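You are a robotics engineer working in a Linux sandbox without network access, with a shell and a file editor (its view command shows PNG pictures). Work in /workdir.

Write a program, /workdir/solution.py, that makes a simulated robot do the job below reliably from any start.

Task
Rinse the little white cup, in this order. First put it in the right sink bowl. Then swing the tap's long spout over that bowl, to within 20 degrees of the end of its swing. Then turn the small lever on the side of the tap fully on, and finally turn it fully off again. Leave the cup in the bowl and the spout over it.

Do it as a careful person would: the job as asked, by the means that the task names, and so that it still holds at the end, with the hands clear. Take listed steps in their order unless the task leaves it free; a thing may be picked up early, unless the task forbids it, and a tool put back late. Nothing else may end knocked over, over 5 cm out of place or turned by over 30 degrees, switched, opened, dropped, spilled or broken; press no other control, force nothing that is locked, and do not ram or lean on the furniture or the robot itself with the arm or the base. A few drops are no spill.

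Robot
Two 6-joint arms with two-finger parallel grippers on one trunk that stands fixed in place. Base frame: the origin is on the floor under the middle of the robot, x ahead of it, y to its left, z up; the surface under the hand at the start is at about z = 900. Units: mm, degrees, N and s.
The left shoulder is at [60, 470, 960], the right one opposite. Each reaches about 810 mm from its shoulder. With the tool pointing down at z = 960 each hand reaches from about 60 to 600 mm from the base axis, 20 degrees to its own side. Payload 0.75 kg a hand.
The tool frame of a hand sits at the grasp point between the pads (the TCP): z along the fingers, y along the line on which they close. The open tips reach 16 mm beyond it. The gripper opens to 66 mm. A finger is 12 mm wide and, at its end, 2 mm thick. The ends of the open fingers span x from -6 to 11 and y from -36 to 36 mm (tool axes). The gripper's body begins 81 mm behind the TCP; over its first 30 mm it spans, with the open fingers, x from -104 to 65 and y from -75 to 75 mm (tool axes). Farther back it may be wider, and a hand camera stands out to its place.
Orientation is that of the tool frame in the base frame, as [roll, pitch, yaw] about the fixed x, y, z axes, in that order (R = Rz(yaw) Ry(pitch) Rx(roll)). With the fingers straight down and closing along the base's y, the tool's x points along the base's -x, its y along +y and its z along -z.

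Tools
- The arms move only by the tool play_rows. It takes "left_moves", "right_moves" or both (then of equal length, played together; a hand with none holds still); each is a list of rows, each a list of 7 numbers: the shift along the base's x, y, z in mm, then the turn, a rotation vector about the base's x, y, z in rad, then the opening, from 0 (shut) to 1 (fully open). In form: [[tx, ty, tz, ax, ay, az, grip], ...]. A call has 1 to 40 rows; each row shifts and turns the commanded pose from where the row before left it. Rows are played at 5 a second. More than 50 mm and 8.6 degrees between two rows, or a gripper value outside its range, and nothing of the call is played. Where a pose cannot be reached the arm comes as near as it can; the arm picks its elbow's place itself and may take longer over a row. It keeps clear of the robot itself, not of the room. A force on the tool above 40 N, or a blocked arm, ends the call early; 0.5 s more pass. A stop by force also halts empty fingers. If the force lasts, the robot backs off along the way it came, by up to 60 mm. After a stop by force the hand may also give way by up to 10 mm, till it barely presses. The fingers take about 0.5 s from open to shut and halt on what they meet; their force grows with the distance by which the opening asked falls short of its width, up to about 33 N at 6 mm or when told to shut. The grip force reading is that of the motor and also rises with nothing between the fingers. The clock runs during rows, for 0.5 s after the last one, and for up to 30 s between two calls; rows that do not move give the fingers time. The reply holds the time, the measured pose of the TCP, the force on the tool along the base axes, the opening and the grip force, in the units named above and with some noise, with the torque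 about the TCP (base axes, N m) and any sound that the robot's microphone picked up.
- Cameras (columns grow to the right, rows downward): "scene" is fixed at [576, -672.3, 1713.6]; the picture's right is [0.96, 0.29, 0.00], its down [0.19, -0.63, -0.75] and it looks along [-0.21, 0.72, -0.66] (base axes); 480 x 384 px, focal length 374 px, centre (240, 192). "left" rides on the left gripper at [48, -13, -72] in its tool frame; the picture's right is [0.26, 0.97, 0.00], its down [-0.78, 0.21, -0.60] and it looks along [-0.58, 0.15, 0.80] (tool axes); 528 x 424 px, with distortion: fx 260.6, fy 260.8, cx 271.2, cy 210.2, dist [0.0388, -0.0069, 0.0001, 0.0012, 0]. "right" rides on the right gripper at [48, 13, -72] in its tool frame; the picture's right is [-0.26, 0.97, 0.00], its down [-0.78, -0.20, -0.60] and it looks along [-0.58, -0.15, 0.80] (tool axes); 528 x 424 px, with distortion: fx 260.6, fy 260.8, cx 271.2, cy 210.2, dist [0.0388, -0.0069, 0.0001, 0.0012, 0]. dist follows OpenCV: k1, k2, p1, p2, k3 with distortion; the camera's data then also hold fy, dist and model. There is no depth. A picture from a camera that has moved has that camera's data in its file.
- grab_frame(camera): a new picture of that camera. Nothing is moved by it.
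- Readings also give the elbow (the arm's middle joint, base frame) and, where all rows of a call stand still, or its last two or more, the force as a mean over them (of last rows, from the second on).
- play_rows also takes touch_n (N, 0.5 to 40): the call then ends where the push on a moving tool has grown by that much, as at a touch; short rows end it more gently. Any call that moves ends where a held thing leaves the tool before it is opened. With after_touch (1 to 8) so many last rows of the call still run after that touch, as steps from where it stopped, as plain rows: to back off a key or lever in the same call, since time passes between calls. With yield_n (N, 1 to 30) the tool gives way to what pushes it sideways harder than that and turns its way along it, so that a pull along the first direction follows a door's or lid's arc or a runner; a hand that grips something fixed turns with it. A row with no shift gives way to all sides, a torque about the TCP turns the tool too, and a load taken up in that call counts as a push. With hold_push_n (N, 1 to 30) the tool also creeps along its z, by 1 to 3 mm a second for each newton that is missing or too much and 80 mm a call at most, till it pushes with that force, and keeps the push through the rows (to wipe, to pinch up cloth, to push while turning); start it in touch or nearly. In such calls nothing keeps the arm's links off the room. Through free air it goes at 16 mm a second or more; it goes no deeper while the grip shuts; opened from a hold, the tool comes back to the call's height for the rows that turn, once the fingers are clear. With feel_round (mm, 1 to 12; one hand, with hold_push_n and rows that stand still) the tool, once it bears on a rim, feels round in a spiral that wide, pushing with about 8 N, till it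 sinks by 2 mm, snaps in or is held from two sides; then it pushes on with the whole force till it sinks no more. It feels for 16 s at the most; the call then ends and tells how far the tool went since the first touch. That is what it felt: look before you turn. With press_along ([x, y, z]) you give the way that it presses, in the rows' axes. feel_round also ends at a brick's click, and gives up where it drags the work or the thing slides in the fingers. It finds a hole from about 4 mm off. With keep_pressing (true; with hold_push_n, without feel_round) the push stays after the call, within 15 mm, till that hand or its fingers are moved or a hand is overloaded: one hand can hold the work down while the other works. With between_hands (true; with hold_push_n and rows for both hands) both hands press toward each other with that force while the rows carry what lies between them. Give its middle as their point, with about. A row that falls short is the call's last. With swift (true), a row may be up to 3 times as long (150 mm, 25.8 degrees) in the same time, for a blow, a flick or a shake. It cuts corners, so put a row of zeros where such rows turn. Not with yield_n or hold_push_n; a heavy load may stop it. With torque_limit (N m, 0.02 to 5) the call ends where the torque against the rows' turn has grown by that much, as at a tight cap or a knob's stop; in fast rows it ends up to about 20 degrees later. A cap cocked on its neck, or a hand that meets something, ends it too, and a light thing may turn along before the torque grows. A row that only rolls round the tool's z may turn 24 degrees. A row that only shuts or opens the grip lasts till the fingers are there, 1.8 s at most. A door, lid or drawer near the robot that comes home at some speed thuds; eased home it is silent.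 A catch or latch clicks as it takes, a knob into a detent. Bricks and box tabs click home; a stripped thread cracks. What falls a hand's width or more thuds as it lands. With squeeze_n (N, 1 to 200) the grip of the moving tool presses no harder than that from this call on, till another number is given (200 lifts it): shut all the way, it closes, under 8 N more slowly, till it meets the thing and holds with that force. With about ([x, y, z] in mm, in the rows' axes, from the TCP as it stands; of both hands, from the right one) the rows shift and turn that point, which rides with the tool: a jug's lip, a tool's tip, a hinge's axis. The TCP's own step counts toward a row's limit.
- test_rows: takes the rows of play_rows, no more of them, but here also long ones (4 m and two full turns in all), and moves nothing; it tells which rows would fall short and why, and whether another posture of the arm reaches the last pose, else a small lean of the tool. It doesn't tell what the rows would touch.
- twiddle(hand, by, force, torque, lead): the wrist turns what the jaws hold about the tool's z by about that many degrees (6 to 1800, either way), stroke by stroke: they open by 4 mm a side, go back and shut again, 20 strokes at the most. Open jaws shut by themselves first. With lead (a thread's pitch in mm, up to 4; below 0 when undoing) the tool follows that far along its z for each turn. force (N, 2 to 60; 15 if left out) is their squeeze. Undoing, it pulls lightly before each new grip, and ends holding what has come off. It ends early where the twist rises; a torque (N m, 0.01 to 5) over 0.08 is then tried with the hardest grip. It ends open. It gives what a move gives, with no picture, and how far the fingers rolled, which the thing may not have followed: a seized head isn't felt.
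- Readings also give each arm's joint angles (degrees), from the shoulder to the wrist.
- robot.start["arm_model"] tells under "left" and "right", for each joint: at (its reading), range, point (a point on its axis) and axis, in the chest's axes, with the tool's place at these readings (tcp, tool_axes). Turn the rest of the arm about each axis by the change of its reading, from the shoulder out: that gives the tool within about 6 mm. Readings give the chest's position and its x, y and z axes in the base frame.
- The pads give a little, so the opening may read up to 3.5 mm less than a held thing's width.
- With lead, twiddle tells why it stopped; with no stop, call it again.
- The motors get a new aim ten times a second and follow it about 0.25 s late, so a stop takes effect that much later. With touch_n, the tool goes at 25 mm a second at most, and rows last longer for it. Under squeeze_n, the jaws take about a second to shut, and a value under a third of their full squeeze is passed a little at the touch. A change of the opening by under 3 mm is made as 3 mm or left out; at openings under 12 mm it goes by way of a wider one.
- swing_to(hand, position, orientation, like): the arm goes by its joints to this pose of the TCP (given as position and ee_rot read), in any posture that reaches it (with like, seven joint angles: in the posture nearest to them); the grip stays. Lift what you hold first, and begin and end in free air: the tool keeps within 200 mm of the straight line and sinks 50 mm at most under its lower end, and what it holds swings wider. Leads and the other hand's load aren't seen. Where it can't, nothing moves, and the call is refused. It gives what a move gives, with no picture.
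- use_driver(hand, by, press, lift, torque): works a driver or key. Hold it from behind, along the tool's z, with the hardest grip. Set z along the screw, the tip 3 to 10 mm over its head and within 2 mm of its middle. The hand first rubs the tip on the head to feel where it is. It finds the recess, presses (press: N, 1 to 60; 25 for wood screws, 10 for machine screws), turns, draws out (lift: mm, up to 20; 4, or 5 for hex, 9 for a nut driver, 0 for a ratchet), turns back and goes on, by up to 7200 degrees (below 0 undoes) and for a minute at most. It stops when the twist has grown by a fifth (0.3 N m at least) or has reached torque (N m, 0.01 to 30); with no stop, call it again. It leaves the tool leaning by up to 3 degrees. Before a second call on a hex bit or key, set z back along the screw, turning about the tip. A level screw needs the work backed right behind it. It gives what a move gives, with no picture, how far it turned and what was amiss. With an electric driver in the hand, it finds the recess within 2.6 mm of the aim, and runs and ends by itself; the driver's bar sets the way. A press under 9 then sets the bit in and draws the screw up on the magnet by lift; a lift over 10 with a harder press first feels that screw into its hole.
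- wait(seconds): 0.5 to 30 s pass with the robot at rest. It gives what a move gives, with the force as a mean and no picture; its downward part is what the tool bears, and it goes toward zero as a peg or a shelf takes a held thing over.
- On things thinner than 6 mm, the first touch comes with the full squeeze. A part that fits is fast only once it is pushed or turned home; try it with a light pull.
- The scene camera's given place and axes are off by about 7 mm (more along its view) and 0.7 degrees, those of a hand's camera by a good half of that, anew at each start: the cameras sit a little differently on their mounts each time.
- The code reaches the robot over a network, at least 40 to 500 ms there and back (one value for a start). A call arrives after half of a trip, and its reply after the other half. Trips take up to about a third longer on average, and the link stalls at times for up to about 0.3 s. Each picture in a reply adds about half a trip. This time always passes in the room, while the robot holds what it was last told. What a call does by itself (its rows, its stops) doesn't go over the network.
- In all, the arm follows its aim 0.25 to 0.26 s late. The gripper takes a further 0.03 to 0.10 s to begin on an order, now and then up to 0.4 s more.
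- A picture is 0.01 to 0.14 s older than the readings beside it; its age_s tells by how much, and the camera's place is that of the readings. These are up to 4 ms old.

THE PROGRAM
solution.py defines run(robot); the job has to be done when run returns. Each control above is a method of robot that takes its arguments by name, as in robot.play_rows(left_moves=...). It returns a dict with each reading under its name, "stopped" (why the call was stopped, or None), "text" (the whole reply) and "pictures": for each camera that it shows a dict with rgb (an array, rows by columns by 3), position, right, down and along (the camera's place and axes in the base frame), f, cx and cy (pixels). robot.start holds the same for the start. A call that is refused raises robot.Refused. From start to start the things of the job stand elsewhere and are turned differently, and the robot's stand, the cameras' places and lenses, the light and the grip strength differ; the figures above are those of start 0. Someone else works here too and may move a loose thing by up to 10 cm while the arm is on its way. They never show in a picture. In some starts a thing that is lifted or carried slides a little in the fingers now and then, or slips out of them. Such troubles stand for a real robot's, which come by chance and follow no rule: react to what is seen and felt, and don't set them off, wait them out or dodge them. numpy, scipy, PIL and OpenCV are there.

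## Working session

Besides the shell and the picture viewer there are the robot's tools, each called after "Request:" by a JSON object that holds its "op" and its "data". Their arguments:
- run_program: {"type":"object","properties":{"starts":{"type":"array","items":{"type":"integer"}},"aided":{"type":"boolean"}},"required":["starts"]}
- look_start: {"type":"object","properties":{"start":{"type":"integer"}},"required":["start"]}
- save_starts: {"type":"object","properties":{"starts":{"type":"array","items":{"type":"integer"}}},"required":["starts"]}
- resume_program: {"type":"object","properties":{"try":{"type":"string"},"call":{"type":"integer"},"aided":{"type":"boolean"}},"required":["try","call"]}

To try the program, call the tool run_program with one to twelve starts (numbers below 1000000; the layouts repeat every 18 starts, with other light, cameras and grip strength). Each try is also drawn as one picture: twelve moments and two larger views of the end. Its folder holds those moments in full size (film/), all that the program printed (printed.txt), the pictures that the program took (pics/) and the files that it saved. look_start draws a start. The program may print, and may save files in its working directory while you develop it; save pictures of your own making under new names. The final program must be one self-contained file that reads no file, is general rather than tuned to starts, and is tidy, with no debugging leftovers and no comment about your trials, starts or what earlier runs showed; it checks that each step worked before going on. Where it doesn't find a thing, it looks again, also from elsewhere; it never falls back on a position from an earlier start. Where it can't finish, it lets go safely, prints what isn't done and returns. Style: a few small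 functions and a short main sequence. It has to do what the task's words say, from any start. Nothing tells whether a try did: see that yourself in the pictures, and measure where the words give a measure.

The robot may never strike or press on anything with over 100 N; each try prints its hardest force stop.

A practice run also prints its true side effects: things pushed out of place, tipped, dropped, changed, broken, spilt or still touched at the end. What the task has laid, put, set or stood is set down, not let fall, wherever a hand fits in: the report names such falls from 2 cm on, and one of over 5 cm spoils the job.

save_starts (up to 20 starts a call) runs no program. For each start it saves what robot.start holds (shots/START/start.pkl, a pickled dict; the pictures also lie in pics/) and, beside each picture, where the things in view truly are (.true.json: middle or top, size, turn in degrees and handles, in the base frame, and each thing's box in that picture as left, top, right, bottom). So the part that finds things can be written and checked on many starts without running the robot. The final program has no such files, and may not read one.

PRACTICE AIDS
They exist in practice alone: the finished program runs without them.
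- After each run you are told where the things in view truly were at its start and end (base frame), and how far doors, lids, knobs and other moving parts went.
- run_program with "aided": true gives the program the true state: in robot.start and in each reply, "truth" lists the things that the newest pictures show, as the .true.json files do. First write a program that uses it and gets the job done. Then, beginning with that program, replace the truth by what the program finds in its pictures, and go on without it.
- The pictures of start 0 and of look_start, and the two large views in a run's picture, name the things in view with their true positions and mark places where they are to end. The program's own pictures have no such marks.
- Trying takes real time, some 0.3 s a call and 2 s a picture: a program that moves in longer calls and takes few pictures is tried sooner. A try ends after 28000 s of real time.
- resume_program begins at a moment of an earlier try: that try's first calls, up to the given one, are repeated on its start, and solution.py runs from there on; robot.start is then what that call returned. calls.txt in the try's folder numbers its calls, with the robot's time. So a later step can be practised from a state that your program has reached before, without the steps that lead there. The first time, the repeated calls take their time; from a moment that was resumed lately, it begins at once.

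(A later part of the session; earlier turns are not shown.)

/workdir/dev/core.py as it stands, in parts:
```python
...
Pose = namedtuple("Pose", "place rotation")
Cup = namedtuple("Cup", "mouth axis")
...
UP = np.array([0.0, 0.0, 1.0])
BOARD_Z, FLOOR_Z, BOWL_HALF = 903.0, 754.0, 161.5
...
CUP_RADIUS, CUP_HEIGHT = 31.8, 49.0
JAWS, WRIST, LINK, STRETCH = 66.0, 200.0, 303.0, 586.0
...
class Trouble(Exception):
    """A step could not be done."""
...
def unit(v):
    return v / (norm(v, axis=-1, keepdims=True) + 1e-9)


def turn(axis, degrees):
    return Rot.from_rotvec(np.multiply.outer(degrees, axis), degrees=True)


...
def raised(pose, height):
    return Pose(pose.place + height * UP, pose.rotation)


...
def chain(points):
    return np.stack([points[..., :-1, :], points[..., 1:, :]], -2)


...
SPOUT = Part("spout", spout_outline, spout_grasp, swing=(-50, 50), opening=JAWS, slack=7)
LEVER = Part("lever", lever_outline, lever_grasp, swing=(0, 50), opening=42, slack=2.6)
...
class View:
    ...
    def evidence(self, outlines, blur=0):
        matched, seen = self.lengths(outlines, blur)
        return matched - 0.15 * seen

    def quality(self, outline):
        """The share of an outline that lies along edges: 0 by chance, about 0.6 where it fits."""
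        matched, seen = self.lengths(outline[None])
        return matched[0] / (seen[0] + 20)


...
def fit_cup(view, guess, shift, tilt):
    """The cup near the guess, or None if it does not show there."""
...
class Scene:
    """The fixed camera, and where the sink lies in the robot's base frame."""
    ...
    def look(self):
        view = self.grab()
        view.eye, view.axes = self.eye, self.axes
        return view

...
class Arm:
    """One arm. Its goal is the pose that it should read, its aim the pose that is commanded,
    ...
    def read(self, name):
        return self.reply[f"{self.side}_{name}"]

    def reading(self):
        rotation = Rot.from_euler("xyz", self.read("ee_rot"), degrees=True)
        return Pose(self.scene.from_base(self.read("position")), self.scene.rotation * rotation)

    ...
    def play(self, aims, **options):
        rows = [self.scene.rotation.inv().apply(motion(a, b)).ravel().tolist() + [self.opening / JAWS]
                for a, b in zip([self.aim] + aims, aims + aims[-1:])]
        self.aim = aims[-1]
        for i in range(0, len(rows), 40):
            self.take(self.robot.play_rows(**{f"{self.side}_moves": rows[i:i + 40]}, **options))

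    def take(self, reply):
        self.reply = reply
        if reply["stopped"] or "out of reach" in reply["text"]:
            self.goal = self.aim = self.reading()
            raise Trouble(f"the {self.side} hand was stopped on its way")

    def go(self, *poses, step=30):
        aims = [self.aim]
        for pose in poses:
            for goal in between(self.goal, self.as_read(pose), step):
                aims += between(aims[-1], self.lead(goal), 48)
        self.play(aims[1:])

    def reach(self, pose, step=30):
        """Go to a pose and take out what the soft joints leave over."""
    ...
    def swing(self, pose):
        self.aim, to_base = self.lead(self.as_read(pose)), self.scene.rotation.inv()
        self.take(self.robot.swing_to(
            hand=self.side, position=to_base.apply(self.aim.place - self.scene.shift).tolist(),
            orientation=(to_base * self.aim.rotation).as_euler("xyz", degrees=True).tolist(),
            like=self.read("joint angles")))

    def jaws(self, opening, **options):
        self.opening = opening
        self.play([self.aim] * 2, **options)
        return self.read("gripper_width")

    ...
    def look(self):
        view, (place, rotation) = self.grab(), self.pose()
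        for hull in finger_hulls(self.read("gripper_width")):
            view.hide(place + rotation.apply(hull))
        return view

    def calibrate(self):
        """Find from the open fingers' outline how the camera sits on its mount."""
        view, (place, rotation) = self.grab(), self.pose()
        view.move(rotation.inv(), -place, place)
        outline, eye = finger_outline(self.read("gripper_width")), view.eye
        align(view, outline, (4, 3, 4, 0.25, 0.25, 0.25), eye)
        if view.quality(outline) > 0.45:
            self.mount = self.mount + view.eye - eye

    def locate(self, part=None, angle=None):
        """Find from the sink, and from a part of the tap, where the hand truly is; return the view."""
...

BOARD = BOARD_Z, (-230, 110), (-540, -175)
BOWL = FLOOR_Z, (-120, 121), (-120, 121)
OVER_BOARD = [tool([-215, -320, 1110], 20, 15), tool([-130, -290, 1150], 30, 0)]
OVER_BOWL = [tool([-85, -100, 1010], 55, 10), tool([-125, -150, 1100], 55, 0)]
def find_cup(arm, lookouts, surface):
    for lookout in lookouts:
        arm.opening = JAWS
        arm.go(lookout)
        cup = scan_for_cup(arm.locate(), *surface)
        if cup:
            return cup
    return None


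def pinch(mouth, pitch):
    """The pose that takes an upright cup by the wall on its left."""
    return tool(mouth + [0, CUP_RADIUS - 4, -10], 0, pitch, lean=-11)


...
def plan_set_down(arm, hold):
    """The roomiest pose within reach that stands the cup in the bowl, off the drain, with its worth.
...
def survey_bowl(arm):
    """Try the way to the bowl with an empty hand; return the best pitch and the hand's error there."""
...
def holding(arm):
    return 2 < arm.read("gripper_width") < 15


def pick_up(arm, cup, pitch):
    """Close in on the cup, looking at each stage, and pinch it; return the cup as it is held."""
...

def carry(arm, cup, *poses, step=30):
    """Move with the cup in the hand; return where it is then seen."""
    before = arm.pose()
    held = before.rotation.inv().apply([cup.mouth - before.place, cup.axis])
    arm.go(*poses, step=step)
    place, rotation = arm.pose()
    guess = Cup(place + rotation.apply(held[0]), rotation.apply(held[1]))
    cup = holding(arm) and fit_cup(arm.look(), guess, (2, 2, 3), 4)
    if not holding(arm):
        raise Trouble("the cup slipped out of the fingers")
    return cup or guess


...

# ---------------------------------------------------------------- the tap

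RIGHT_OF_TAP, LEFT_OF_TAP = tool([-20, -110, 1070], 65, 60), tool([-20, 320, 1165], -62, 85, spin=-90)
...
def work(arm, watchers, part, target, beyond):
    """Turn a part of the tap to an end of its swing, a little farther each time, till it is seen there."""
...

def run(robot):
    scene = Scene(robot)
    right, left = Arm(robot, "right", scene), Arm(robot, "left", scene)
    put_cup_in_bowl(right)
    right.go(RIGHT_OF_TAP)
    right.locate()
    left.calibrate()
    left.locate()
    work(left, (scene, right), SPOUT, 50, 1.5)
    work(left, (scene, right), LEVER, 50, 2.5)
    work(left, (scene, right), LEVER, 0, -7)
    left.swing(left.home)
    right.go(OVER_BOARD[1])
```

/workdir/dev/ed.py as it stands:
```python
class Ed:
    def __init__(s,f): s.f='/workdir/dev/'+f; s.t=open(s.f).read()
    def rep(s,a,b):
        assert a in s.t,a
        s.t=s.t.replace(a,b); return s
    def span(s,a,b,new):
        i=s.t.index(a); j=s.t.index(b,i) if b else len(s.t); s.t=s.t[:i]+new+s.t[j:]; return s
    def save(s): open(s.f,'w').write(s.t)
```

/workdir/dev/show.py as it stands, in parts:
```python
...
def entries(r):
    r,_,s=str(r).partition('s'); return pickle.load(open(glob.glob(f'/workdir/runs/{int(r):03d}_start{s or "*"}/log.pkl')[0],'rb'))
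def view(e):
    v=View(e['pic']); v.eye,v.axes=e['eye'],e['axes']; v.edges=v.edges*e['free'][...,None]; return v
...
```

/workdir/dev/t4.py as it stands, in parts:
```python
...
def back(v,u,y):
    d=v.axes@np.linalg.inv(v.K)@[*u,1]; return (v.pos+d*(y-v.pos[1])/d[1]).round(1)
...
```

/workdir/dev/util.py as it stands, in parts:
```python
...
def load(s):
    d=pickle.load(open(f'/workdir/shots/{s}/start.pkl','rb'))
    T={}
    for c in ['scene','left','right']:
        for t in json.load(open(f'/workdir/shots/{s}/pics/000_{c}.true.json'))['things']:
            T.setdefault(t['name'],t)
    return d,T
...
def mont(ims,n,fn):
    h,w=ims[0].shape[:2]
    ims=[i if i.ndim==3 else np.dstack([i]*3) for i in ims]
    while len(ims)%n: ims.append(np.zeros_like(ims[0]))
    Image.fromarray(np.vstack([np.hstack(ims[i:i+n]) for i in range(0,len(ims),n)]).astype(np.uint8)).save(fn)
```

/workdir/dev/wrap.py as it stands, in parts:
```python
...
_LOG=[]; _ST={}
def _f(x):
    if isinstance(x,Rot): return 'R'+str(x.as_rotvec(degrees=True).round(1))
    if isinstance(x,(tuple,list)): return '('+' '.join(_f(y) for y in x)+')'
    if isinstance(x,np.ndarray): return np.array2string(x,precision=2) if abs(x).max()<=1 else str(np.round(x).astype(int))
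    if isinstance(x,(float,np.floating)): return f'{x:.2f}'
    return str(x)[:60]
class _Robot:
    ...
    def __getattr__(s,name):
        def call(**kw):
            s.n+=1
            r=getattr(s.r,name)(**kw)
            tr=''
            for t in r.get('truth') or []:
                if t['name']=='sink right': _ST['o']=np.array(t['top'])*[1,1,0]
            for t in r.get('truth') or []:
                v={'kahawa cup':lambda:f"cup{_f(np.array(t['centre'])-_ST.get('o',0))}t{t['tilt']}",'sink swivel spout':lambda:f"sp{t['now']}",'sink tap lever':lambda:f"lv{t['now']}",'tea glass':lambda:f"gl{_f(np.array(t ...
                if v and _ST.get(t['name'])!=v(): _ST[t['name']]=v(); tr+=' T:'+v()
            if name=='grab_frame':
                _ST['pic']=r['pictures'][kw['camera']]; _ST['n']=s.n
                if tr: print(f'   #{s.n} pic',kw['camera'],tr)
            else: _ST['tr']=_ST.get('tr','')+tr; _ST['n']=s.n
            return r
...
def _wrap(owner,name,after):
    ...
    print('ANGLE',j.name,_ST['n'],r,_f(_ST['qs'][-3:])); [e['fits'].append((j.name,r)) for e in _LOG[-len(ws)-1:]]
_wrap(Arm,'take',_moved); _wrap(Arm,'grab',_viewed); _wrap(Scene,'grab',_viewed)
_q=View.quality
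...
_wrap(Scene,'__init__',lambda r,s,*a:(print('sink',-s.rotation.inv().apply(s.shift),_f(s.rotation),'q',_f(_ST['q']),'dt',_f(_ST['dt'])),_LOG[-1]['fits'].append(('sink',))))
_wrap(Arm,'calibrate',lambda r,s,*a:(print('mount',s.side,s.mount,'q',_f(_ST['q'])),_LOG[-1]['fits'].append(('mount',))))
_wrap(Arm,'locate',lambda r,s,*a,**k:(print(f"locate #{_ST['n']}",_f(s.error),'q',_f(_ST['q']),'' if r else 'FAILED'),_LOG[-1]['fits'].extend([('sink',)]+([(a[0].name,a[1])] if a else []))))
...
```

```bash
cd /workdir/dev; cat util.py; cat > t17.py <<'E'
from show import *
ims=[]
for r in ['9s15','9s11','9s3','9s4','9s7','9s10']:
    es=entries(r)
    for e in es:
        if e['n'] in(10,):
            v=view(e); im=v.rgb.astype('uint8').copy(); cv2.putText(im,r+' '+e['truth'].get('tea glass',''),(5,18),0,.6,(255,255,0),2); ims.append(im)
mont(ims,3,'a.png')
E
python t17.py; python - <<'E'
import pickle,glob
s=pickle.load(open(glob.glob('/workdir/shots/0/start.pkl')[0],'rb'))
print(s['arm_model']['right']['range'])
E
```

```text
import json,pickle,numpy as np,cv2
from PIL import Image
def load(s):
    d=pickle.load(open(f'/workdir/shots/{s}/start.pkl','rb'))
    T={}
    for c in ['scene','left','right']:
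        for t in json.load(open(f'/workdir/shots/{s}/pics/000_{c}.true.json'))['things']:
            T.setdefault(t['name'],t)
    return d,T
def proj(p,P):
    P=np.asarray(P,float)-np.asarray(p['position'])
    z=P@np.asarray(p['along']); x=P@np.asarray(p['right'])/z; y=P@np.asarray(p['down'])/z
    if 'dist' in p:
        k1,k2,p1,p2,k3=p['dist']; r=x*x+y*y; g=1+k1*r+k2*r*r+k3*r**3
        x,y=x*g+2*p1*x*y+p2*(r+2*x*x), y*g+p1*(r+2*y*y)+2*p2*x*y
    return np.stack([p['cx']+p['f']*x,p['cy']+p.get('fy',p['f'])*y],-1)
def crop(p,P,mm,out=400):
    uv=proj(p,P); z=(np.asarray(P)-p['position'])@np.asarray(p['along']); h=mm*p['f']/z
    s=out/(2*h)
    M=np.array([[s,0,out/2-s*uv[0]],[0,s,out/2-s*uv[1]]])
    return cv2.warpAffine(p['rgb'],M,(out,out),flags=cv2.INTER_CUBIC),M
def mont(ims,n,fn):
    h,w=ims[0].shape[:2]
    ims=[i if i.ndim==3 else np.dstack([i]*3) for i in ims]
    while len(ims)%n: ims.append(np.zeros_like(ims[0]))
    Image.fromarray(np.vstack([np.hstack(ims[i:i+n]) for i in range(0,len(ims),n)]).astype(np.uint8)).save(fn)
[[-175.0, 175.0], [-104.0, 70.0], [0.0, 0.0], [2.0, 178.0], [-175.0, 175.0], [-105.0, 126.0], [-175.0, 175.0]]
```

View /workdir/dev/a.png

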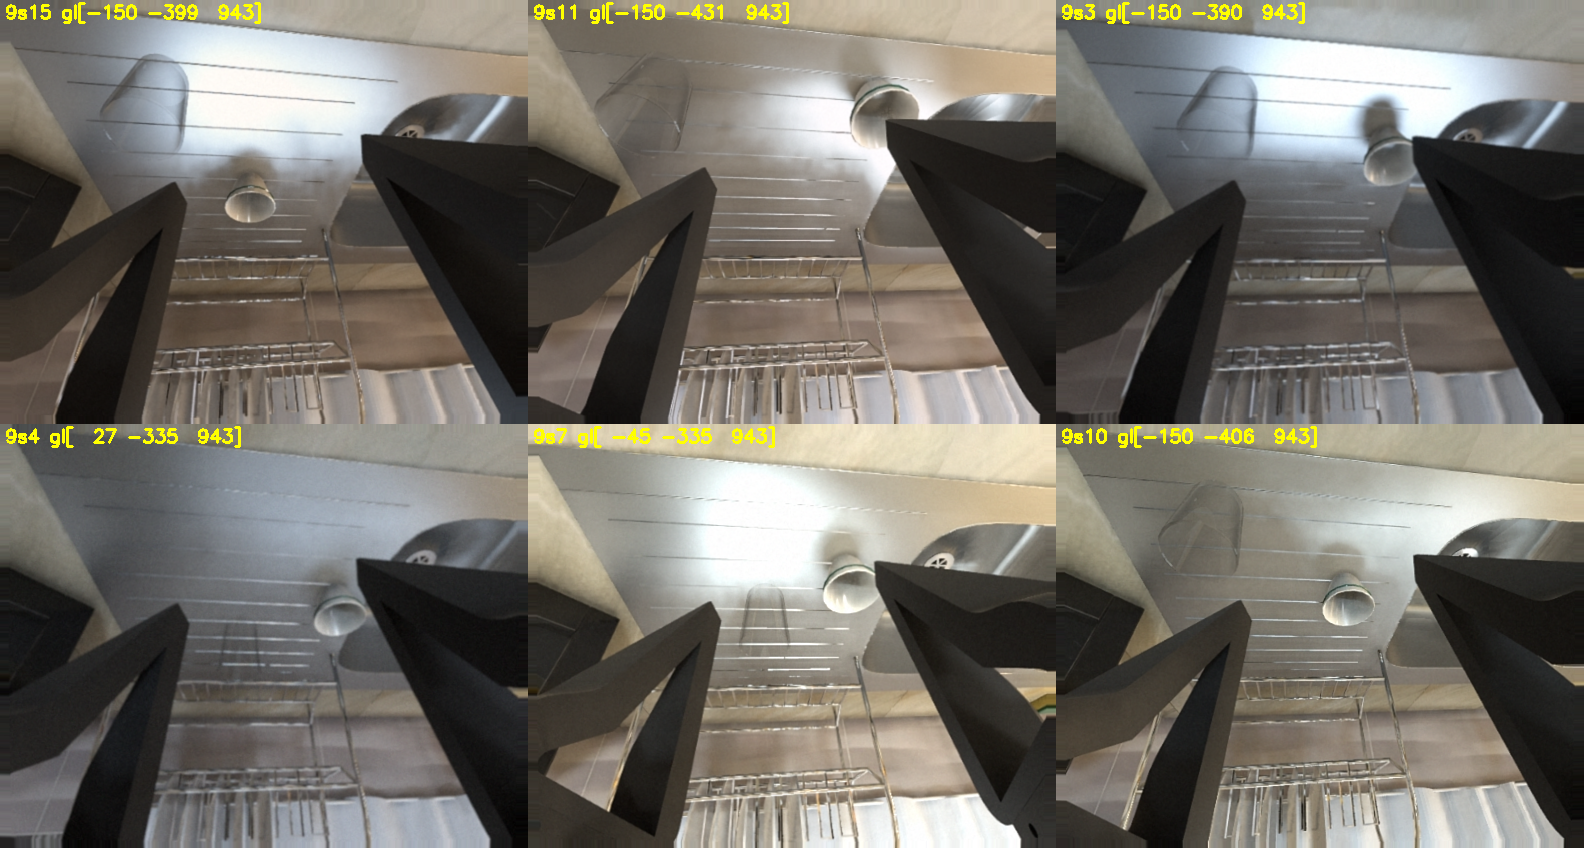

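```bash
cd /workdir/dev; cat > t18.py <<'E'
from show import *
import re,time
def glass_outline(feet,eye,r0=21,r1=29):
    side=unit(np.cross(UP,eye-feet))[:,None]
    h=np.linspace(4,78,16)[:,None]; r=r0+(r1-r0)*h/80
    return np.concatenate([chain(feet[:,None]+h*UP+s*r*side) for s in(-1,1)],1)
D=[]
for d in sorted(glob.glob('/workdir/runs/00[89]*')):
    r=d.split('/')[-1]; r=f"{int(r[:3])}s{r.split('start')[1]}"
    es=[e for e in entries(r) if e['cam']=='right' and ('sink',) in [f for f in e['fits'] if len(f)==1]]
    a=es[0]; b=[e for e in es if norm(e['pose'][0]-[-215,-320,1110])<20][0]
    g=np.array(re.findall(r'-?\d+',b['truth']['tea glass']),float)
    D.append((r,view(a),view(b),g))
for r0 in(18,20,22,24):
    print(r0,[round(np.mean([b.quality(glass_outline(np.array([[g[0],g[1],903]])+[0,dy,0],b.eye,r0,r1)[0]) for dy in [0]]+[max(b.quality(glass_outline(np.array([[g[0],g[1],903]])+[0,dy,0],b.eye,r0,r1)[0]) for dy in range(-5,6)) for r,a,b,g in D]),2) if (g:=D[0][3]) is not None and (b:=D[0][2]) else 0 for r1 in (26,28,30,32)])
x,y=np.mgrid[-200:100:3,-520:-180:3].reshape(2,-1); F=np.stack([x,y,0*x+903.],1)
for r,a,b,g in D:
    t=time.time()
    ra,rb=[v.evidence(glass_outline(F,v.eye),1) for v in(a,b)]
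    s=r+' '+str(g[:2])
    for R in(ra,rb,ra+rb):
        far=norm(F[:,:2]-g[:2],axis=1)>35
        s+=f' | {F[R.argmax(),:2]-g[:2]} {R[~far].max():.0f}/{R[far].max():.0f}'
    print(s,round(time.time()-t,2))
E
python t18.py
```

```text
18 [np.float64(0.31), np.float64(0.32), np.float64(0.31), np.float64(0.3)]
20 [np.float64(0.34), np.float64(0.35), np.float64(0.34), np.float64(0.3)]
22 [np.float64(0.36), np.float64(0.37), np.float64(0.38), np.float64(0.32)]
24 [np.float64(0.34), np.float64(0.4), np.float64(0.42), np.float64(0.3)]
8s0 [ -48. -335.] | [-8.  4.] 25/23 | [-5.  1.] 37/19 | [-5.  1.] 60/38 0.12
8s13 [  37. -335.] | [-99.  85.] 17/23 | [-6. -2.] 22/14 | [-102.   85.] 32/33 0.08
8s14 [ -85. -335.] | [-4.  1.] 29/21 | [-7.  1.] 55/32 | [-4.  1.] 83/24 0.08
8s5 [-150. -462.] | [175. -58.] 19/26 | [ 7. -7.] 46/22 | [ 4. -4.] 62/37 0.08
8s6 [  45. -335.] | [-11.   1.] 23/19 | [-134.   97.] -2/17 | [-152.   94.] 19/24 0.08
8s9 [  -7. -335.] | [-7.  1.] 40/21 | [-109.  148.] 21/24 | [-7.  1.] 56/39 0.08
9s10 [-150. -406.] | [ 175. -114.] 14/26 | [-2.  0.] 43/11 | [-2.  0.] 45/27 0.08
9s11 [-150. -431.] | [  1. 193.] 15/27 | [-2.  1.] 39/19 | [ 1. -2.] 46/38 0.08
9s12 [ -56. -335.] | [-3.  1.] 31/23 | [-3. -2.] 45/18 | [ 3. -2.] 69/39 0.08
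9s15 [-150. -399.] | [118.  89.] 19/27 | [1. 2.] 51/10 | [4. 2.] 59/27 0.08
9s16 [-150. -456.] | [ 76. 110.] 21/22 | [-5.  2.] 45/24 | [ 7. -4.] 54/27 0.08
9s17 [-117. -335.] | [34. 91.] 19/22 | [-8. -2.] 47/17 | [ 1. -5.] 50/23 0.08
9s3 [-150. -390.] | [ 40. 161.] 18/29 | [-8.  2.] 53/20 | [ 4. -1.] 59/39 0.08
9s4 [  27. -335.] | [-11.   1.] 29/21 | [-95. 106.] -8/18 | [-89. 109.] 11/32 0.07
9s7 [ -45. -335.] | [-5.  1.] 31/23 | [-74. 145.] 23/23 | [-5.  1.] 54/40 0.07
```

```bash
cd /workdir/dev; cat > t19.py <<'E'
from show import *
L=[]
for s in range(18):
    d,T=load(s); o=np.array(T['sink right']['top'])*[1,1,0]
    L.append((np.array(T['kahawa cup']['centre'])-o,np.array(T['tea glass']['centre'])-o,o))
    print(s,L[-1][0][:2].round(),L[-1][1][:2].round(),round(norm((L[-1][0]-L[-1][1])[:2])))
def box(xs,ys,zs): return np.stack(np.meshgrid(*[np.linspace(a,b,int(abs(b-a)/12)+2) for a,b in(xs,ys,zs)]),-1).reshape(-1,3)
H=np.vstack([box((-25,30),(-75,75),(-81,-111)),box((-104,65),(-22,26),(-78,-115)),box((35,68),(-8,34),(-62,-90)),box((-20,25),(-45,45),(-38,-80))])
def clear(P,g):
    return np.maximum(norm(P[:,:2]-g[:2],axis=1)-29,P[:,2]-983).min()
rng=np.random.default_rng(0)
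res=[]
for c,g,o in L:
    p=35 if o[0]>520 else 30
    def ev(m,h):
        pose=pinch(np.zeros(3),p); R=turn(UP,h)
        return clear(m+R.apply(pose.place)+(R*pose.rotation).apply(H),g)
    def path(m):
        P=np.linspace(m,[30,-30,952],40); return norm(P[:,:2]-g[:2],axis=1).min()-61
    m0=np.r_[c[:2],952]
    print(round(ev(m0,0)),round(path(m0)),end=' | ')
    n=0
    while n<100:
        a=rng.uniform(0,6.3); m=m0+rng.uniform(50,100)*np.array([np.cos(a),np.sin(a),0])
        if not(-190<m[0]<55 and -490<m[1]<-195) or norm((m-g)[:2])<70: continue
        n+=1; res.append([ev(m,0),ev(m,np.interp(m[1],[-400,-280],[-45,0])),ev(m,-30),max(ev(m,h) for h in(-45,-30,-15,0,15,30,45)),path(m)])
res=np.array(res); print('\n',(res<5).mean(0),(res<-5).mean(0))
E
python t19.py
```

```text
0 [-118. -246.] [ -48. -335.] 113
1 [-168. -214.] [-150. -367.] 154
2 [ -71. -230.] [  26. -335.] 143
3 [-102. -222.] [-150. -390.] 175
4 [ -47. -214.] [  27. -335.] 142
5 [ -89. -237.] [-150. -462.] 233
6 [ -69. -226.] [  45. -335.] 158
7 [ -98. -241.] [ -45. -335.] 108
8 [ -80. -330.] [-150. -441.] 131
9 [ -95. -275.] [  -7. -335.] 107
10 [ -59. -266.] [-150. -406.] 167
11 [-148. -227.] [-150. -431.] 204
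12 [ -96. -233.] [ -56. -335.] 110
13 [ -52. -242.] [  37. -335.] 129
14 [-168. -297.] [ -85. -335.] 91
15 [ -19. -311.] [-150. -399.] 158
16 [ -67. -351.] [-150. -456.] 134
17 [ -74. -242.] [-117. -335.] 102
78 52 | 101 93 | 109 82 | 105 114 | 101 81 | 160 172 | 123 97 | 67 47 | 47 70 | 78 46 | 79 106 | 146 143 | 64 49 | 98 68 | 61 28 | 44 97 | 43 73 | 33 41 | 
 [0.00611111 0.00722222 0.00222222 0.         0.01277778] [0.         0.00388889 0.00055556 0.         0.00833333]
```

```bash
cd /workdir/dev; cp core.py core1.py; cat > e1.py <<'E'
from ed import Ed
e=Ed('core.py')
e.span('        for i in range(0, len(rows), 40):','    def go(self','''        for i in range(0, len(rows), 40):
            self.call(self.robot.play_rows, **{f"{self.side}_moves": rows[i:i + 40]}, **options)

    def call(self, control, **arguments):
        try:
            self.reply = control(**arguments)
            reason = self.reply["stopped"] or ("out of reach" if "out of reach" in self.reply["text"] else None)
        except self.robot.Refused as refusal:
            reason = refusal
        if reason:
            self.goal = self.aim = self.reading()
            raise Trouble(f"the {self.side} hand stopped ({reason})")

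''')
e.span('        self.take(self.robot.swing_to(','    def jaws','''        self.call(self.robot.swing_to, hand=self.side, like=self.read("joint angles"),
                  position=to_base.apply(self.aim.place - self.scene.shift).tolist(),
                  orientation=(to_base * self.aim.rotation).as_euler("xyz", degrees=True).tolist())

''')
e.span('def carry(arm','# ---------------------------------------------------------------- the tap','''def carry(arm, cup, *poses, step):
    """Move with the cup in the hand; return where it is then seen."""
    before = arm.pose()
    held = before.rotation.inv().apply([cup.mouth - before.place, cup.axis])
    arm.go(*poses, step=step)
    if not holding(arm):
        raise Trouble("the cup slipped out of the fingers")
    view, (place, rotation) = arm.look(), arm.pose()
    guess = Cup(place + rotation.apply(held[0]), rotation.apply(held[1]))
    cup = fit_cup(view, guess, (2, 2, 3), 4) or fit_cup(view, guess, (6, 6, 8), 12)
    if not cup:
        raise Trouble("the cup was not seen in the hand")
    return cup


def lower_into_bowl(arm, cup, bowl_error):
    """Lift the held cup, take it to the bowl and bring it down on the floor; return it as it stands."""
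    cup = carry(arm, cup, raised(arm.pose(), LIFT), step=15)
    hold = Pose(arm.pose().place - cup.mouth, arm.pose().rotation)
    arm.error = bowl_error
    cup = Cup(arm.pose().place - hold.place, cup.axis)
    low = plan_set_down(arm, hold)[1]
    cup = carry(arm, cup, raised(low, BOARD_Z - FLOOR_Z + LIFT), raised(low, 25), step=22)
    gap = cup.mouth[2] - CUP_HEIGHT - FLOOR_Z
    arm.reach(raised(arm.pose(), -gap), step=8)
    return Cup(cup.mouth - gap * UP, UP)


def above_board(pose, height):
    return raised(pose, max(BOARD_Z + height - pose.place[2], 0))


def move_cup(arm):
    """Bring the cup from the draining board into the bowl; if the way is blocked, put it back."""
    pitch, bowl_error = survey_bowl(arm)
    cup = find_cup(arm, OVER_BOARD, BOARD)
    if not cup:
        if find_cup(arm, OVER_BOWL, BOWL):
            return
        raise Trouble("the cup was not found")
    cup = pick_up(arm, cup, pitch)
    taken, board_error = arm.pose(), arm.error
    try:
        cup = lower_into_bowl(arm, cup, bowl_error)
    except Trouble:
        arm.error = board_error
        if holding(arm):
            arm.go(above_board(arm.pose(), CUP_HEIGHT + LIFT), raised(taken, LIFT), taken, step=15)
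        raise
    arm.jaws(30)
    arm.go(raised(arm.pose(), 38), step=12)
    if not fit_cup(arm.look(), cup, (4, 4, 4), 2):
        raise Trouble("the cup was not seen standing where it was let go")


def put_cup_in_bowl(arm):
    for _ in range(6):
        try:
            arm.go(OVER_BOARD[1])
            arm.calibrate()
            return move_cup(arm)
        except Trouble as trouble:
            print(f"Looking again: {trouble}.")
        finally:
            arm.jaws(max(arm.opening, 30))
            arm.go(above_board(arm.pose(), 120), step=20)
            arm.opening = JAWS
    raise Trouble("no attempt worked")


''')
e.rep('''        arm.opening = JAWS
        arm.go(lookout)''','''        arm.go(lookout)''')
e.rep('''BOARD = BOARD_Z, (-230''','''LIFT = 35
BOARD = BOARD_Z, (-230''')
e.rep('''        """Find from the open fingers' outline how the camera sits on its mount."""''','''        """Find from the open fingers' outline how the camera sits on its mount, then locate the hand."""''')
e.rep('''            self.mount = self.mount + view.eye - eye
''','''            self.mount = self.mount + view.eye - eye
        self.locate()
''')
e.span('def run(robot)',None,'''def swing_spout(arm, scene, helper):
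    """Post the other hand where its camera shows the tap, then swing the spout over the right bowl."""
    helper.go(RIGHT_OF_TAP)
    helper.locate()
    arm.calibrate()
    work(arm, (scene, helper), SPOUT, 50, 1.5)


def withdraw(left, right):
    left.swing(left.home)
    right.go(above_board(right.pose(), 150), OVER_BOARD[1])


def done(what, step, *arguments):
    try:
        step(*arguments)
    except Trouble as trouble:
        print(f"Not done: {what}; {trouble}.")
        return False
    return True


def rinse(robot):
    scene = Scene(robot)
    left, right = Arm(robot, "left", scene), Arm(robot, "right", scene)
    if (done("the cup, the spout and the lever", put_cup_in_bowl, right)
            and done("the spout and the lever", swing_spout, left, scene, right)):
        done("turning the tap fully on", work, left, (scene, right), LEVER, 50, 2.5)
        done("turning the tap fully off", work, left, (scene, right), LEVER, 0, -7)
    done("taking the hands back", withdraw, left, right)


def run(robot):
    done("the whole job", rinse, robot)
''')
e.save()
w=Ed('wrap.py'); w.rep("_wrap(Arm,'take',_moved)","_wrap(Arm,'call',_moved)"); w.rep("print('mount',s.side,s.mount,'q',_f(_ST['q'])),_LOG[-1]","print('mount',s.side,s.mount),_LOG[-2]"); w.save()
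E
python e1.py; cat core.py wrap.py > ../solution.py; python -c "import core"
```

```text
(no output)
```

Request:
{"op": "run_program", "data": {"starts": [15,11,1,13], "aided": true}}

```text
start 15: the program ran to its end; ended at 159 s after 112 calls; force stops 1, the hardest at 40 N; side effects: none; picture: runs/010_start15/film.png
truly, at the start (base frame, mm): kahawa cup middle [521.0, -256.0, 927.0], turned -71.0 degrees; sink right top [540.0, 55.0, 754.0], turned -90.0 degrees; sink swivel spout middle [680.0, 241.0, 1136.0], turned to -10.0 degrees (shut -50.0, open 50.0); sink tap lever middle [745.0, 181.0, 969.0], turned to 0.0 degrees (shut 0.0, open 50.0); microwave door middle [429.0, -595.0, 1021.0], turned to 0.0 degrees (shut 0.0, open 100.0); tea glass middle [390.0, -344.0, 943.0], turned -90.0 degrees; microwave timer middle [281.0, -721.0, 965.0], turned to 0.0 degrees (shut 0.0, open 180.0); microwave middle [507.0, -723.0, 1017.0], turned -134.0 degrees; sandwich maker plug middle [290.0, 783.0, 921.0], turned 142.0 degrees; flask stopper middle [578.0, 815.0, 1142.0], turned -30.0 degrees; white plate middle [738.0, -375.0, 1168.0], turned 0.0 degrees
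truly, at the end (base frame, mm): kahawa cup middle [552.0, 19.0, 778.0], turned -15.0 degrees; sink swivel spout middle [701.0, 181.0, 1136.0], turned to 48.5 degrees (shut -50.0, open 50.0); sink tap lever middle [745.0, 181.0, 969.0], turned to -0.0 degrees (shut 0.0, open 50.0); tea glass middle [390.0, -344.0, 943.0], turned -90.0 degrees; white plate middle [738.0, -239.0, 1168.0], turned 0.0 degrees; white plate middle [738.0, -273.0, 1168.0], turned 0.0 degrees; white plate middle [738.0, -307.0, 1168.0], turned 0.0 degrees; dish rack middle [736.0, -290.0, 1054.0], turned -90.0 degrees; white plate middle [738.0, -341.0, 1168.0], turned 0.0 degrees; white plate middle [738.0, -375.0, 1168.0], turned 0.0 degrees; sandwich maker plug middle [290.0, 783.0, 921.0], turned 142.0 degrees; microwave door middle [429.0, -595.0, 1021.0], turned to 0.0 degrees (shut 0.0, open 100.0); flask stopper middle [578.0, 815.0, 1142.0], turned -30.0 degrees
truly, parts that move: sink swivel spout turns from -50 (shut) to 50 (open) degrees: -10 at the start, -10 to 48.5 on the way, 48.5 at the end; sink tap lever turns from 0 (shut) to 50 (open) degrees: 0 at the start, 0 to 50 on the way, -0 at the end; microwave door turns from 0 (shut) to 100 (open) degrees: 0 at the start, 0 to 0 on the way, 0 at the end; microwave timer turns from 0 (shut) to 180 (open) degrees: 0 at the start, 0 to 0 on the way, 0 at the end; right sink cupboard door turns from 0 (shut) to 95 (open) degrees: 0 at the start, 0 to 0 on the way, 0 at the end

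start 11: the program ran to its end; ended at 160 s after 98 calls; force stops 1, the hardest at 40 N; side effects: none; picture: runs/010_start11/film.png
truly, at the start (base frame, mm): kahawa cup middle [342.0, -172.0, 927.0], turned -44.0 degrees; sink right top [490.0, 55.0, 754.0], turned -90.0 degrees; sink swivel spout middle [630.0, 241.0, 1136.0], turned to -10.0 degrees (shut -50.0, open 50.0); sink tap lever middle [695.0, 181.0, 969.0], turned to 0.0 degrees (shut 0.0, open 50.0); microwave door middle [379.0, -595.0, 1021.0], turned to 0.0 degrees (shut 0.0, open 100.0); tea glass middle [340.0, -376.0, 943.0], turned -90.0 degrees; microwave power middle [231.0, -721.0, 1040.0], turned to 100.0 degrees (shut 0.0, open 100.0); microwave timer middle [231.0, -721.0, 965.0], turned to 0.0 degrees (shut 0.0, open 180.0); microwave middle [457.0, -723.0, 1017.0], turned -134.0 degrees; sandwich maker plug middle [240.0, 783.0, 921.0], turned 142.0 degrees; white plate middle [688.0, -375.0, 1168.0], turned 0.0 degrees; white plate middle [688.0, -341.0, 1168.0], turned 0.0 degrees; white plate middle [688.0, -307.0, 1168.0], turned 0.0 degrees; white plate middle [688.0, -273.0, 1168.0], turned 0.0 degrees; dish rack middle [686.0, -290.0, 1054.0], turned -90.0 degrees; vacuum flask middle [543.0, 806.0, 1011.0], turned -30.0 degrees
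truly, at the end (base frame, mm): kahawa cup middle [519.0, 37.0, 778.0], turned 25.0 degrees; sink swivel spout middle [653.0, 180.0, 1136.0], turned to 50.0 degrees (shut -50.0, open 50.0); sink tap lever middle [695.0, 181.0, 969.0], turned to -0.0 degrees (shut 0.0, open 50.0); tea glass middle [340.0, -376.0, 943.0], turned -90.0 degrees; white plate middle [688.0, -239.0, 1168.0], turned 0.0 degrees; white plate middle [688.0, -273.0, 1168.0], turned 0.0 degrees; white plate middle [688.0, -307.0, 1168.0], turned 0.0 degrees; white plate middle [688.0, -341.0, 1168.0], turned 0.0 degrees; dish rack middle [686.0, -290.0, 1054.0], turned -90.0 degrees; white plate middle [688.0, -375.0, 1168.0], turned 0.0 degrees; microwave door middle [379.0, -595.0, 1021.0], turned to 0.0 degrees (shut 0.0, open 100.0)
truly, parts that move: sink swivel spout turns from -50 (shut) to 50 (open) degrees: -10 at the start, -10 to 50 on the way, 50 at the end; sink tap lever turns from 0 (shut) to 50 (open) degrees: 0 at the start, 0 to 50 on the way, -0 at the end; microwave door turns from 0 (shut) to 100 (open) degrees: 0 at the start, 0 to 0 on the way, 0 at the end; microwave power turns from 0 (shut) to 100 (open) degrees: 100 at the start, 100 to 100 on the way, 100 at the end; microwave timer turns from 0 (shut) to 180 (open) degrees: 0 at the start, 0 to 0 on the way, 0 at the end

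start 1: the program ran to its end; ended at 161 s after 100 calls; force stops 1, the hardest at 40 N; side effects: none; picture: runs/010_start1/film.png
truly, at the start (base frame, mm): kahawa cup middle [372.0, -159.0, 927.0], turned -75.0 degrees; sink right top [540.0, 55.0, 754.0], turned -90.0 degrees; sink swivel spout middle [680.0, 241.0, 1136.0], turned to -10.0 degrees (shut -50.0, open 50.0); sink tap lever middle [745.0, 181.0, 969.0], turned to 0.0 degrees (shut 0.0, open 50.0); microwave door middle [429.0, -595.0, 1021.0], turned to 0.0 degrees (shut 0.0, open 100.0); microwave power middle [281.0, -721.0, 1040.0], turned to 100.0 degrees (shut 0.0, open 100.0); tea glass middle [390.0, -312.0, 943.0], turned -90.0 degrees; microwave timer middle [281.0, -721.0, 965.0], turned to 0.0 degrees (shut 0.0, open 180.0); microwave middle [507.0, -723.0, 1017.0], turned -134.0 degrees; sandwich maker plug middle [290.0, 783.0, 921.0], turned 142.0 degrees; white plate middle [738.0, -375.0, 1168.0], turned 0.0 degrees
truly, at the end (base frame, mm): kahawa cup middle [556.0, 21.0, 778.0], turned -20.0 degrees; sink right top [540.0, 55.0, 754.0], turned -90.0 degrees; sink swivel spout middle [703.0, 180.0, 1136.0], turned to 50.0 degrees (shut -50.0, open 50.0); sink tap lever middle [745.0, 181.0, 969.0], turned to -0.0 degrees (shut 0.0, open 50.0); tea glass middle [390.0, -312.0, 943.0], turned -90.0 degrees; white plate middle [738.0, -239.0, 1168.0], turned 0.0 degrees; white plate middle [738.0, -273.0, 1168.0], turned 0.0 degrees; white plate middle [738.0, -307.0, 1168.0], turned 0.0 degrees; white plate middle [738.0, -341.0, 1168.0], turned 0.0 degrees; dish rack middle [736.0, -290.0, 1054.0], turned -90.0 degrees; white plate middle [738.0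, -375.0, 1168.0], turned 0.0 degrees; microwave door middle [429.0, -595.0, 1021.0], turned to 0.0 degrees (shut 0.0, open 100.0)
truly, parts that move: sink swivel spout turns from -50 (shut) to 50 (open) degrees: -10 at the start, -10 to 50 on the way, 50 at the end; sink tap lever turns from 0 (shut) to 50 (open) degrees: 0 at the start, 0 to 50 on the way, -0 at the end; microwave door turns from 0 (shut) to 100 (open) degrees: 0 at the start, 0 to 0 on the way, 0 at the end; microwave power turns from 0 (shut) to 100 (open) degrees: 100 at the start, 100 to 100 on the way, 100 at the end; microwave timer turns from 0 (shut) to 180 (open) degrees: 0 at the start, 0 to 0 on the way, 0 at the end; right sink cupboard door turns from 0 (shut) to 95 (open) degrees: 0 at the start, 0 to 0 on the way, 0 at the end

start 13: the program ran to its end; ended at 162 s after 95 calls; force stops 1, the hardest at 40 N; side effects: none; picture: runs/010_start13/film.png
truly, at the start (base frame, mm): kahawa cup middle [488.0, -137.0, 927.0], turned -125.0 degrees; sink right top [540.0, 105.0, 754.0], turned -90.0 degrees; sink swivel spout middle [680.0, 291.0, 1136.0], turned to -10.0 degrees (shut -50.0, open 50.0); sink tap lever middle [745.0, 231.0, 969.0], turned to 0.0 degrees (shut 0.0, open 50.0); microwave door middle [429.0, -545.0, 1021.0], turned to 0.0 degrees (shut 0.0, open 100.0); microwave power middle [281.0, -671.0, 1040.0], turned to 100.0 degrees (shut 0.0, open 100.0); microwave timer middle [281.0, -671.0, 965.0], turned to 0.0 degrees (shut 0.0, open 180.0); microwave middle [507.0, -673.0, 1017.0], turned -134.0 degrees; tea glass middle [577.0, -230.0, 943.0], turned -90.0 degrees; sandwich maker plug middle [290.0, 833.0, 921.0], turned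 142.0 degrees
truly, at the end (base frame, mm): kahawa cup middle [548.0, 48.0, 778.0], turned -64.0 degrees; sink right top [540.0, 105.0, 754.0], turned -90.0 degrees; sink swivel spout middle [703.0, 230.0, 1136.0], turned to 50.0 degrees (shut -50.0, open 50.0); sink tap lever middle [745.0, 231.0, 969.0], turned to -0.0 degrees (shut 0.0, open 50.0); tea glass middle [577.0, -230.0, 943.0], turned -90.0 degrees; white plate middle [738.0, -189.0, 1168.0], turned 0.0 degrees; white plate middle [738.0, -223.0, 1168.0], turned 0.0 degrees; white plate middle [738.0, -257.0, 1168.0], turned 0.0 degrees; dish rack middle [736.0, -240.0, 1054.0], turned -90.0 degrees; white plate middle [738.0, -291.0, 1168.0], turned 0.0 degrees; white plate middle [738.0, -325.0, 1168.0], turned 0.0 degrees; microwave door middle [429.0, -545.0, 1021.0], turned to 0.0 degrees (shut 0.0, open 100.0)
truly, parts that move: sink swivel spout turns from -50 (shut) to 50 (open) degrees: -10 at the start, -10 to 50 on the way, 50 at the end; sink tap lever turns from 0 (shut) to 50 (open) degrees: 0 at the start, 0 to 50 on the way, -0 at the end; microwave door turns from 0 (shut) to 100 (open) degrees: 0 at the start, 0 to 0 on the way, 0 at the end; microwave power turns from 0 (shut) to 100 (open) degrees: 100 at the start, 100 to 100 on the way, 100 at the end; microwave timer turns from 0 (shut) to 180 (open) degrees: 0 at the start, 0 to 0 on the way, 0 at the end
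```

```bash
cd /workdir; dev/q 10; dev/p 10 1 | sed -n '/ANGLE spout/,$p' | tail -n +16 | head -48
```

```text
== 010_start1 r[-4.3 1. 2.8] l[-2.6 1.6 5.7] pitch 35
 loc 41 56 51 61 67 59 62 63 67 66 56 55 65 63 54 49 66 | cup 58 65 58 56 61 67 53 52
  S-9.5 (31 49 55) S50.0 (78 53 45) L1.0 (41 43 41) L50.0 (43 52 12) L50.0 (47 53 12) L1.0 (35 42 35)
    #70 l t111 [ 148 129 1014] e[0 0 0] s527 F2 w8 J[ 98 -21 89] stopped in row 16 (left hand): the force on the tool passed its limit at 40 N (the readings are from after th
    Looking again: the left hand stopped (stopped in row 16 (left hand): the force on the tool passed its limit at 40 N (the readings are from after the stop); the commanded 
    #91 l t144 [ 210 122 1032] e[0 0 0] s572 F11 w5 J[ 81 -19 101] stopped in row 18 (left hand): the held thing left the tool; the commanded pose is now the measured one T:l
    Looking again: the left hand stopped (stopped in row 18 (left hand): the held thing left the tool; the commanded pose is now the measured one).
== 010_start11 r[-6.1 -1.1 3.9] l[-4. 7.5 1. ] pitch 30
 loc 48 59 55 60 68 70 65 66 69 68 57 57 67 67 56 49 70 | cup 56 66 57 57 59 66 63 56
  S-10.0 (52 53 70) S49.5 (52 52 24) L0.5 (35 45 56) L50.0 (41 49 21) L50.0 (40 49 21) L0.5 (29 46 54)
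    #68 l t109 [ 154 129 1011] e[0 0 0] s488 F0 w7 J[ 85 -26 105] stopped in row 16 (left hand): the force on the tool passed its limit at 40 N (the readings are from after t
    Looking again: the left hand stopped (stopped in row 16 (left hand): the force on the tool passed its limit at 40 N (the readings are from after the stop); the commanded 
== 010_start13 r[-3.2 -3. 14.3] l[-7.1 -1.9 6.3] pitch 40
 loc 43 55 52 61 65 57 63 64 62 62 58 54 60 60 55 51 60 | cup 47 61 54 52 57 68 54 52
  S-9.5 (36 55 66) S50.0 (72 30 38) L0.0 (46 32 47) L50.0 (46 47 07) L50.0 (44 46 07) L0.0 (42 31 47)
    #66 l t110 [ 149 127 1013] e[0 0 0] s501 F6 w9 J[ 85 -18 96] stopped in row 17 (left hand): the force on the tool passed its limit at 40 N (the readings are from after th
    Looking again: the left hand stopped (stopped in row 17 (left hand): the force on the tool passed its limit at 40 N (the readings are from after the stop); the commanded 
== 010_start15 r[-3.8 -1. 9.9] r[-7.2 -2.5 15. ] l[2. 1.6 1.5] pitch 35 pitch 35
 loc 58 59 59 56 58 58 63 64 63 62 65 68 67 59 53 66 66 60 51 70 | cup 49 62 n16 50 62 58 56 63 65 57 54
  S-10.5 (15 45 60) S48.5 (72 40 37) L0.5 (42 24 49) L49.0 (51 22 06) L50.0 (50 22 09) L0.5 (50 24 49)
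    Looking again: the cup was no longer where it had been seen.
    #83 l t116 [ 150 127 1016] e[0 0 0] s531 F3 w8 J[101 -20 89] stopped in row 16 (left hand): the force on the tool passed its limit at 40 N (the readings are from after th
    Looking again: the left hand stopped (stopped in row 16 (left hand): the force on the tool passed its limit at 40 N (the readings are from after the stop); the commanded 
locate #53 ([3 -4 8] R[-1.6 -1.9 3.]) q 0.67 
ANGLE spout 55 50.0 (0.78 0.53 0.45)
 #56 l t88 [-20 320 1163] e[0 0 -2] s440 F8 w66 J[86 74 -11] 
locate #57 ([6 -3 6] R[-1.8 -1.7 2.6]) q 0.66 
ANGLE lever 59 1.0 (0.41 0.43 0.41)
 #60 l t93 [37 148 1058] e[0 0 -2] s422 F7 w66 J[60 -31 128] 
locate #61 ([6 2 2] R[0.4 1.6 3.2]) q 0.56 
 #62 l t96 [124 137 1045] e[-1 1 -3] s492 F20 w66 J[55 -26 131] 
locate #63 ([9 5 -2] R[-0.4 1.5 2.8]) q 0.55 
 #64 l t98 [154 133 1041] e[-1 1 -2] s519 F17 w46 J[62 -24 123] 
 #65 l t100 [204 126 1032] e[1 1 -4] s563 F23 w43 J[78 -20 105] 
 #66 l t102 [206 124 1045] e[2 0 5] s567 F6 w43 J[82 -19 100] 
 #67 l t103 [204 124 1037] e[2 -1 4] s564 F19 w43 J[77 -19 105] 
 #69 l t107 [205 127 1035] e[3 2 2] s563 F14 w8 J[77 -20 106] T:lv-0.0
 #70 l t111 [148 129 1014] e[0 0 0] s527 F2 w8 J[98 -21 89] stopped in row 16 (left hand): the force on the tool passed its limit at 40 N (the readings are from after the
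Looking again: the left hand stopped (stopped in row 16 (left hand): the force on the tool passed its limit at 40 N (the readings are from after the stop); the commanded 
 #71 l t112 [148 129 1014] e[0 0 0] s527 F6 w42 J[98 -21 88] 
 #72 l t115 [9 148 1084] e[1 0 19] s431 F18 w42 J[89 -29 100] 
 #73 l t116 [8 148 1083] e[0 0 18] s430 F16 w66 J[90 -29 100] 
 #74 l t119 [-19 320 1160] e[1 0 -5] s433 F8 w66 J[89 73 -14] 
locate #75 ([10 -2 2] R[-2.1 -1.8 2.3]) q 0.65 
ANGLE lever 77 50.0 (0.43 0.52 0.12)
 #78 l t122 [-19 319 1161] e[1 -1 -4] s436 F9 w66 J[85 74 -10] 
locate #79 ([6 -4 5] R[-1.8 -1.8 2.8]) q 0.63 
ANGLE lever 81 50.0 (0.47 0.53 0.12)
 #82 l t127 [-13 147 1067] e[0 0 -1] s415 F7 w66 J[98 -28 93] 
locate #83 ([4 -1 -1] R[0.6 1.6 2.8]) q 0.54 
 #84 l t130 [72 137 1032] e[1 1 -4] s468 F17 w66 J[87 -23 102] 
locate #85 ([4 3 -2] R[0.1 0.9 2.6]) q 0.49 
 #86 l t133 [100 130 1024] e[1 -1 -2] s495 F15 w44 J[94 -23 94] 
 #87 l t135 [144 125 1004] e[-1 0 -4] s529 F21 w41 J[101 -21 86] 
 #88 l t136 [146 125 1007] e[0 1 -4] s531 F21 w41 J[103 -21 84] 
 #90 l t140 [148 127 1008] e[2 2 -4] s533 F15 w10 J[104 -21 83] T:lv49.8
 #91 l t144 [210 122 1032] e[0 0 0] s572 F11 w5 J[81 -19 101] stopped in row 18 (left hand): the held thing left the tool; the commanded pose is now the measured one T:lv
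Looking again: the left hand stopped (stopped in row 18 (left hand): the held thing left the tool; the commanded pose is now the measured one).
 #92 l t145 [209 121 1031] e[-1 -2 -1] s572 F14 w42 J[81 -19 102] 
 #93 l t148 [60 140 1068] e[-1 -2 18] s447 F20 w42 J[54 -33 133] 
 #94 l t149 [59 139 1070] e[-3 -2 20] s446 F19 w66 J[54 -32 134] 
 #95 l t152 [-19 320 1161] e[1 0 -4] s438 F12 w66 J[89 74 -13] 
locate #96 ([8 -3 2] R[-2.1 -1.8 2.7]) q 0.66 
ANGLE lever 98 1.0 (0.35 0.42 0.35)
 #99 l t157 [-240 429 1153] e[1 0 -5] s460 F10 w66 J[-2 110 -3] 
 #100 r t161 [-130 -290 1150] e[0 0 0] s583 F20 w66 J[6 119 5] 
```

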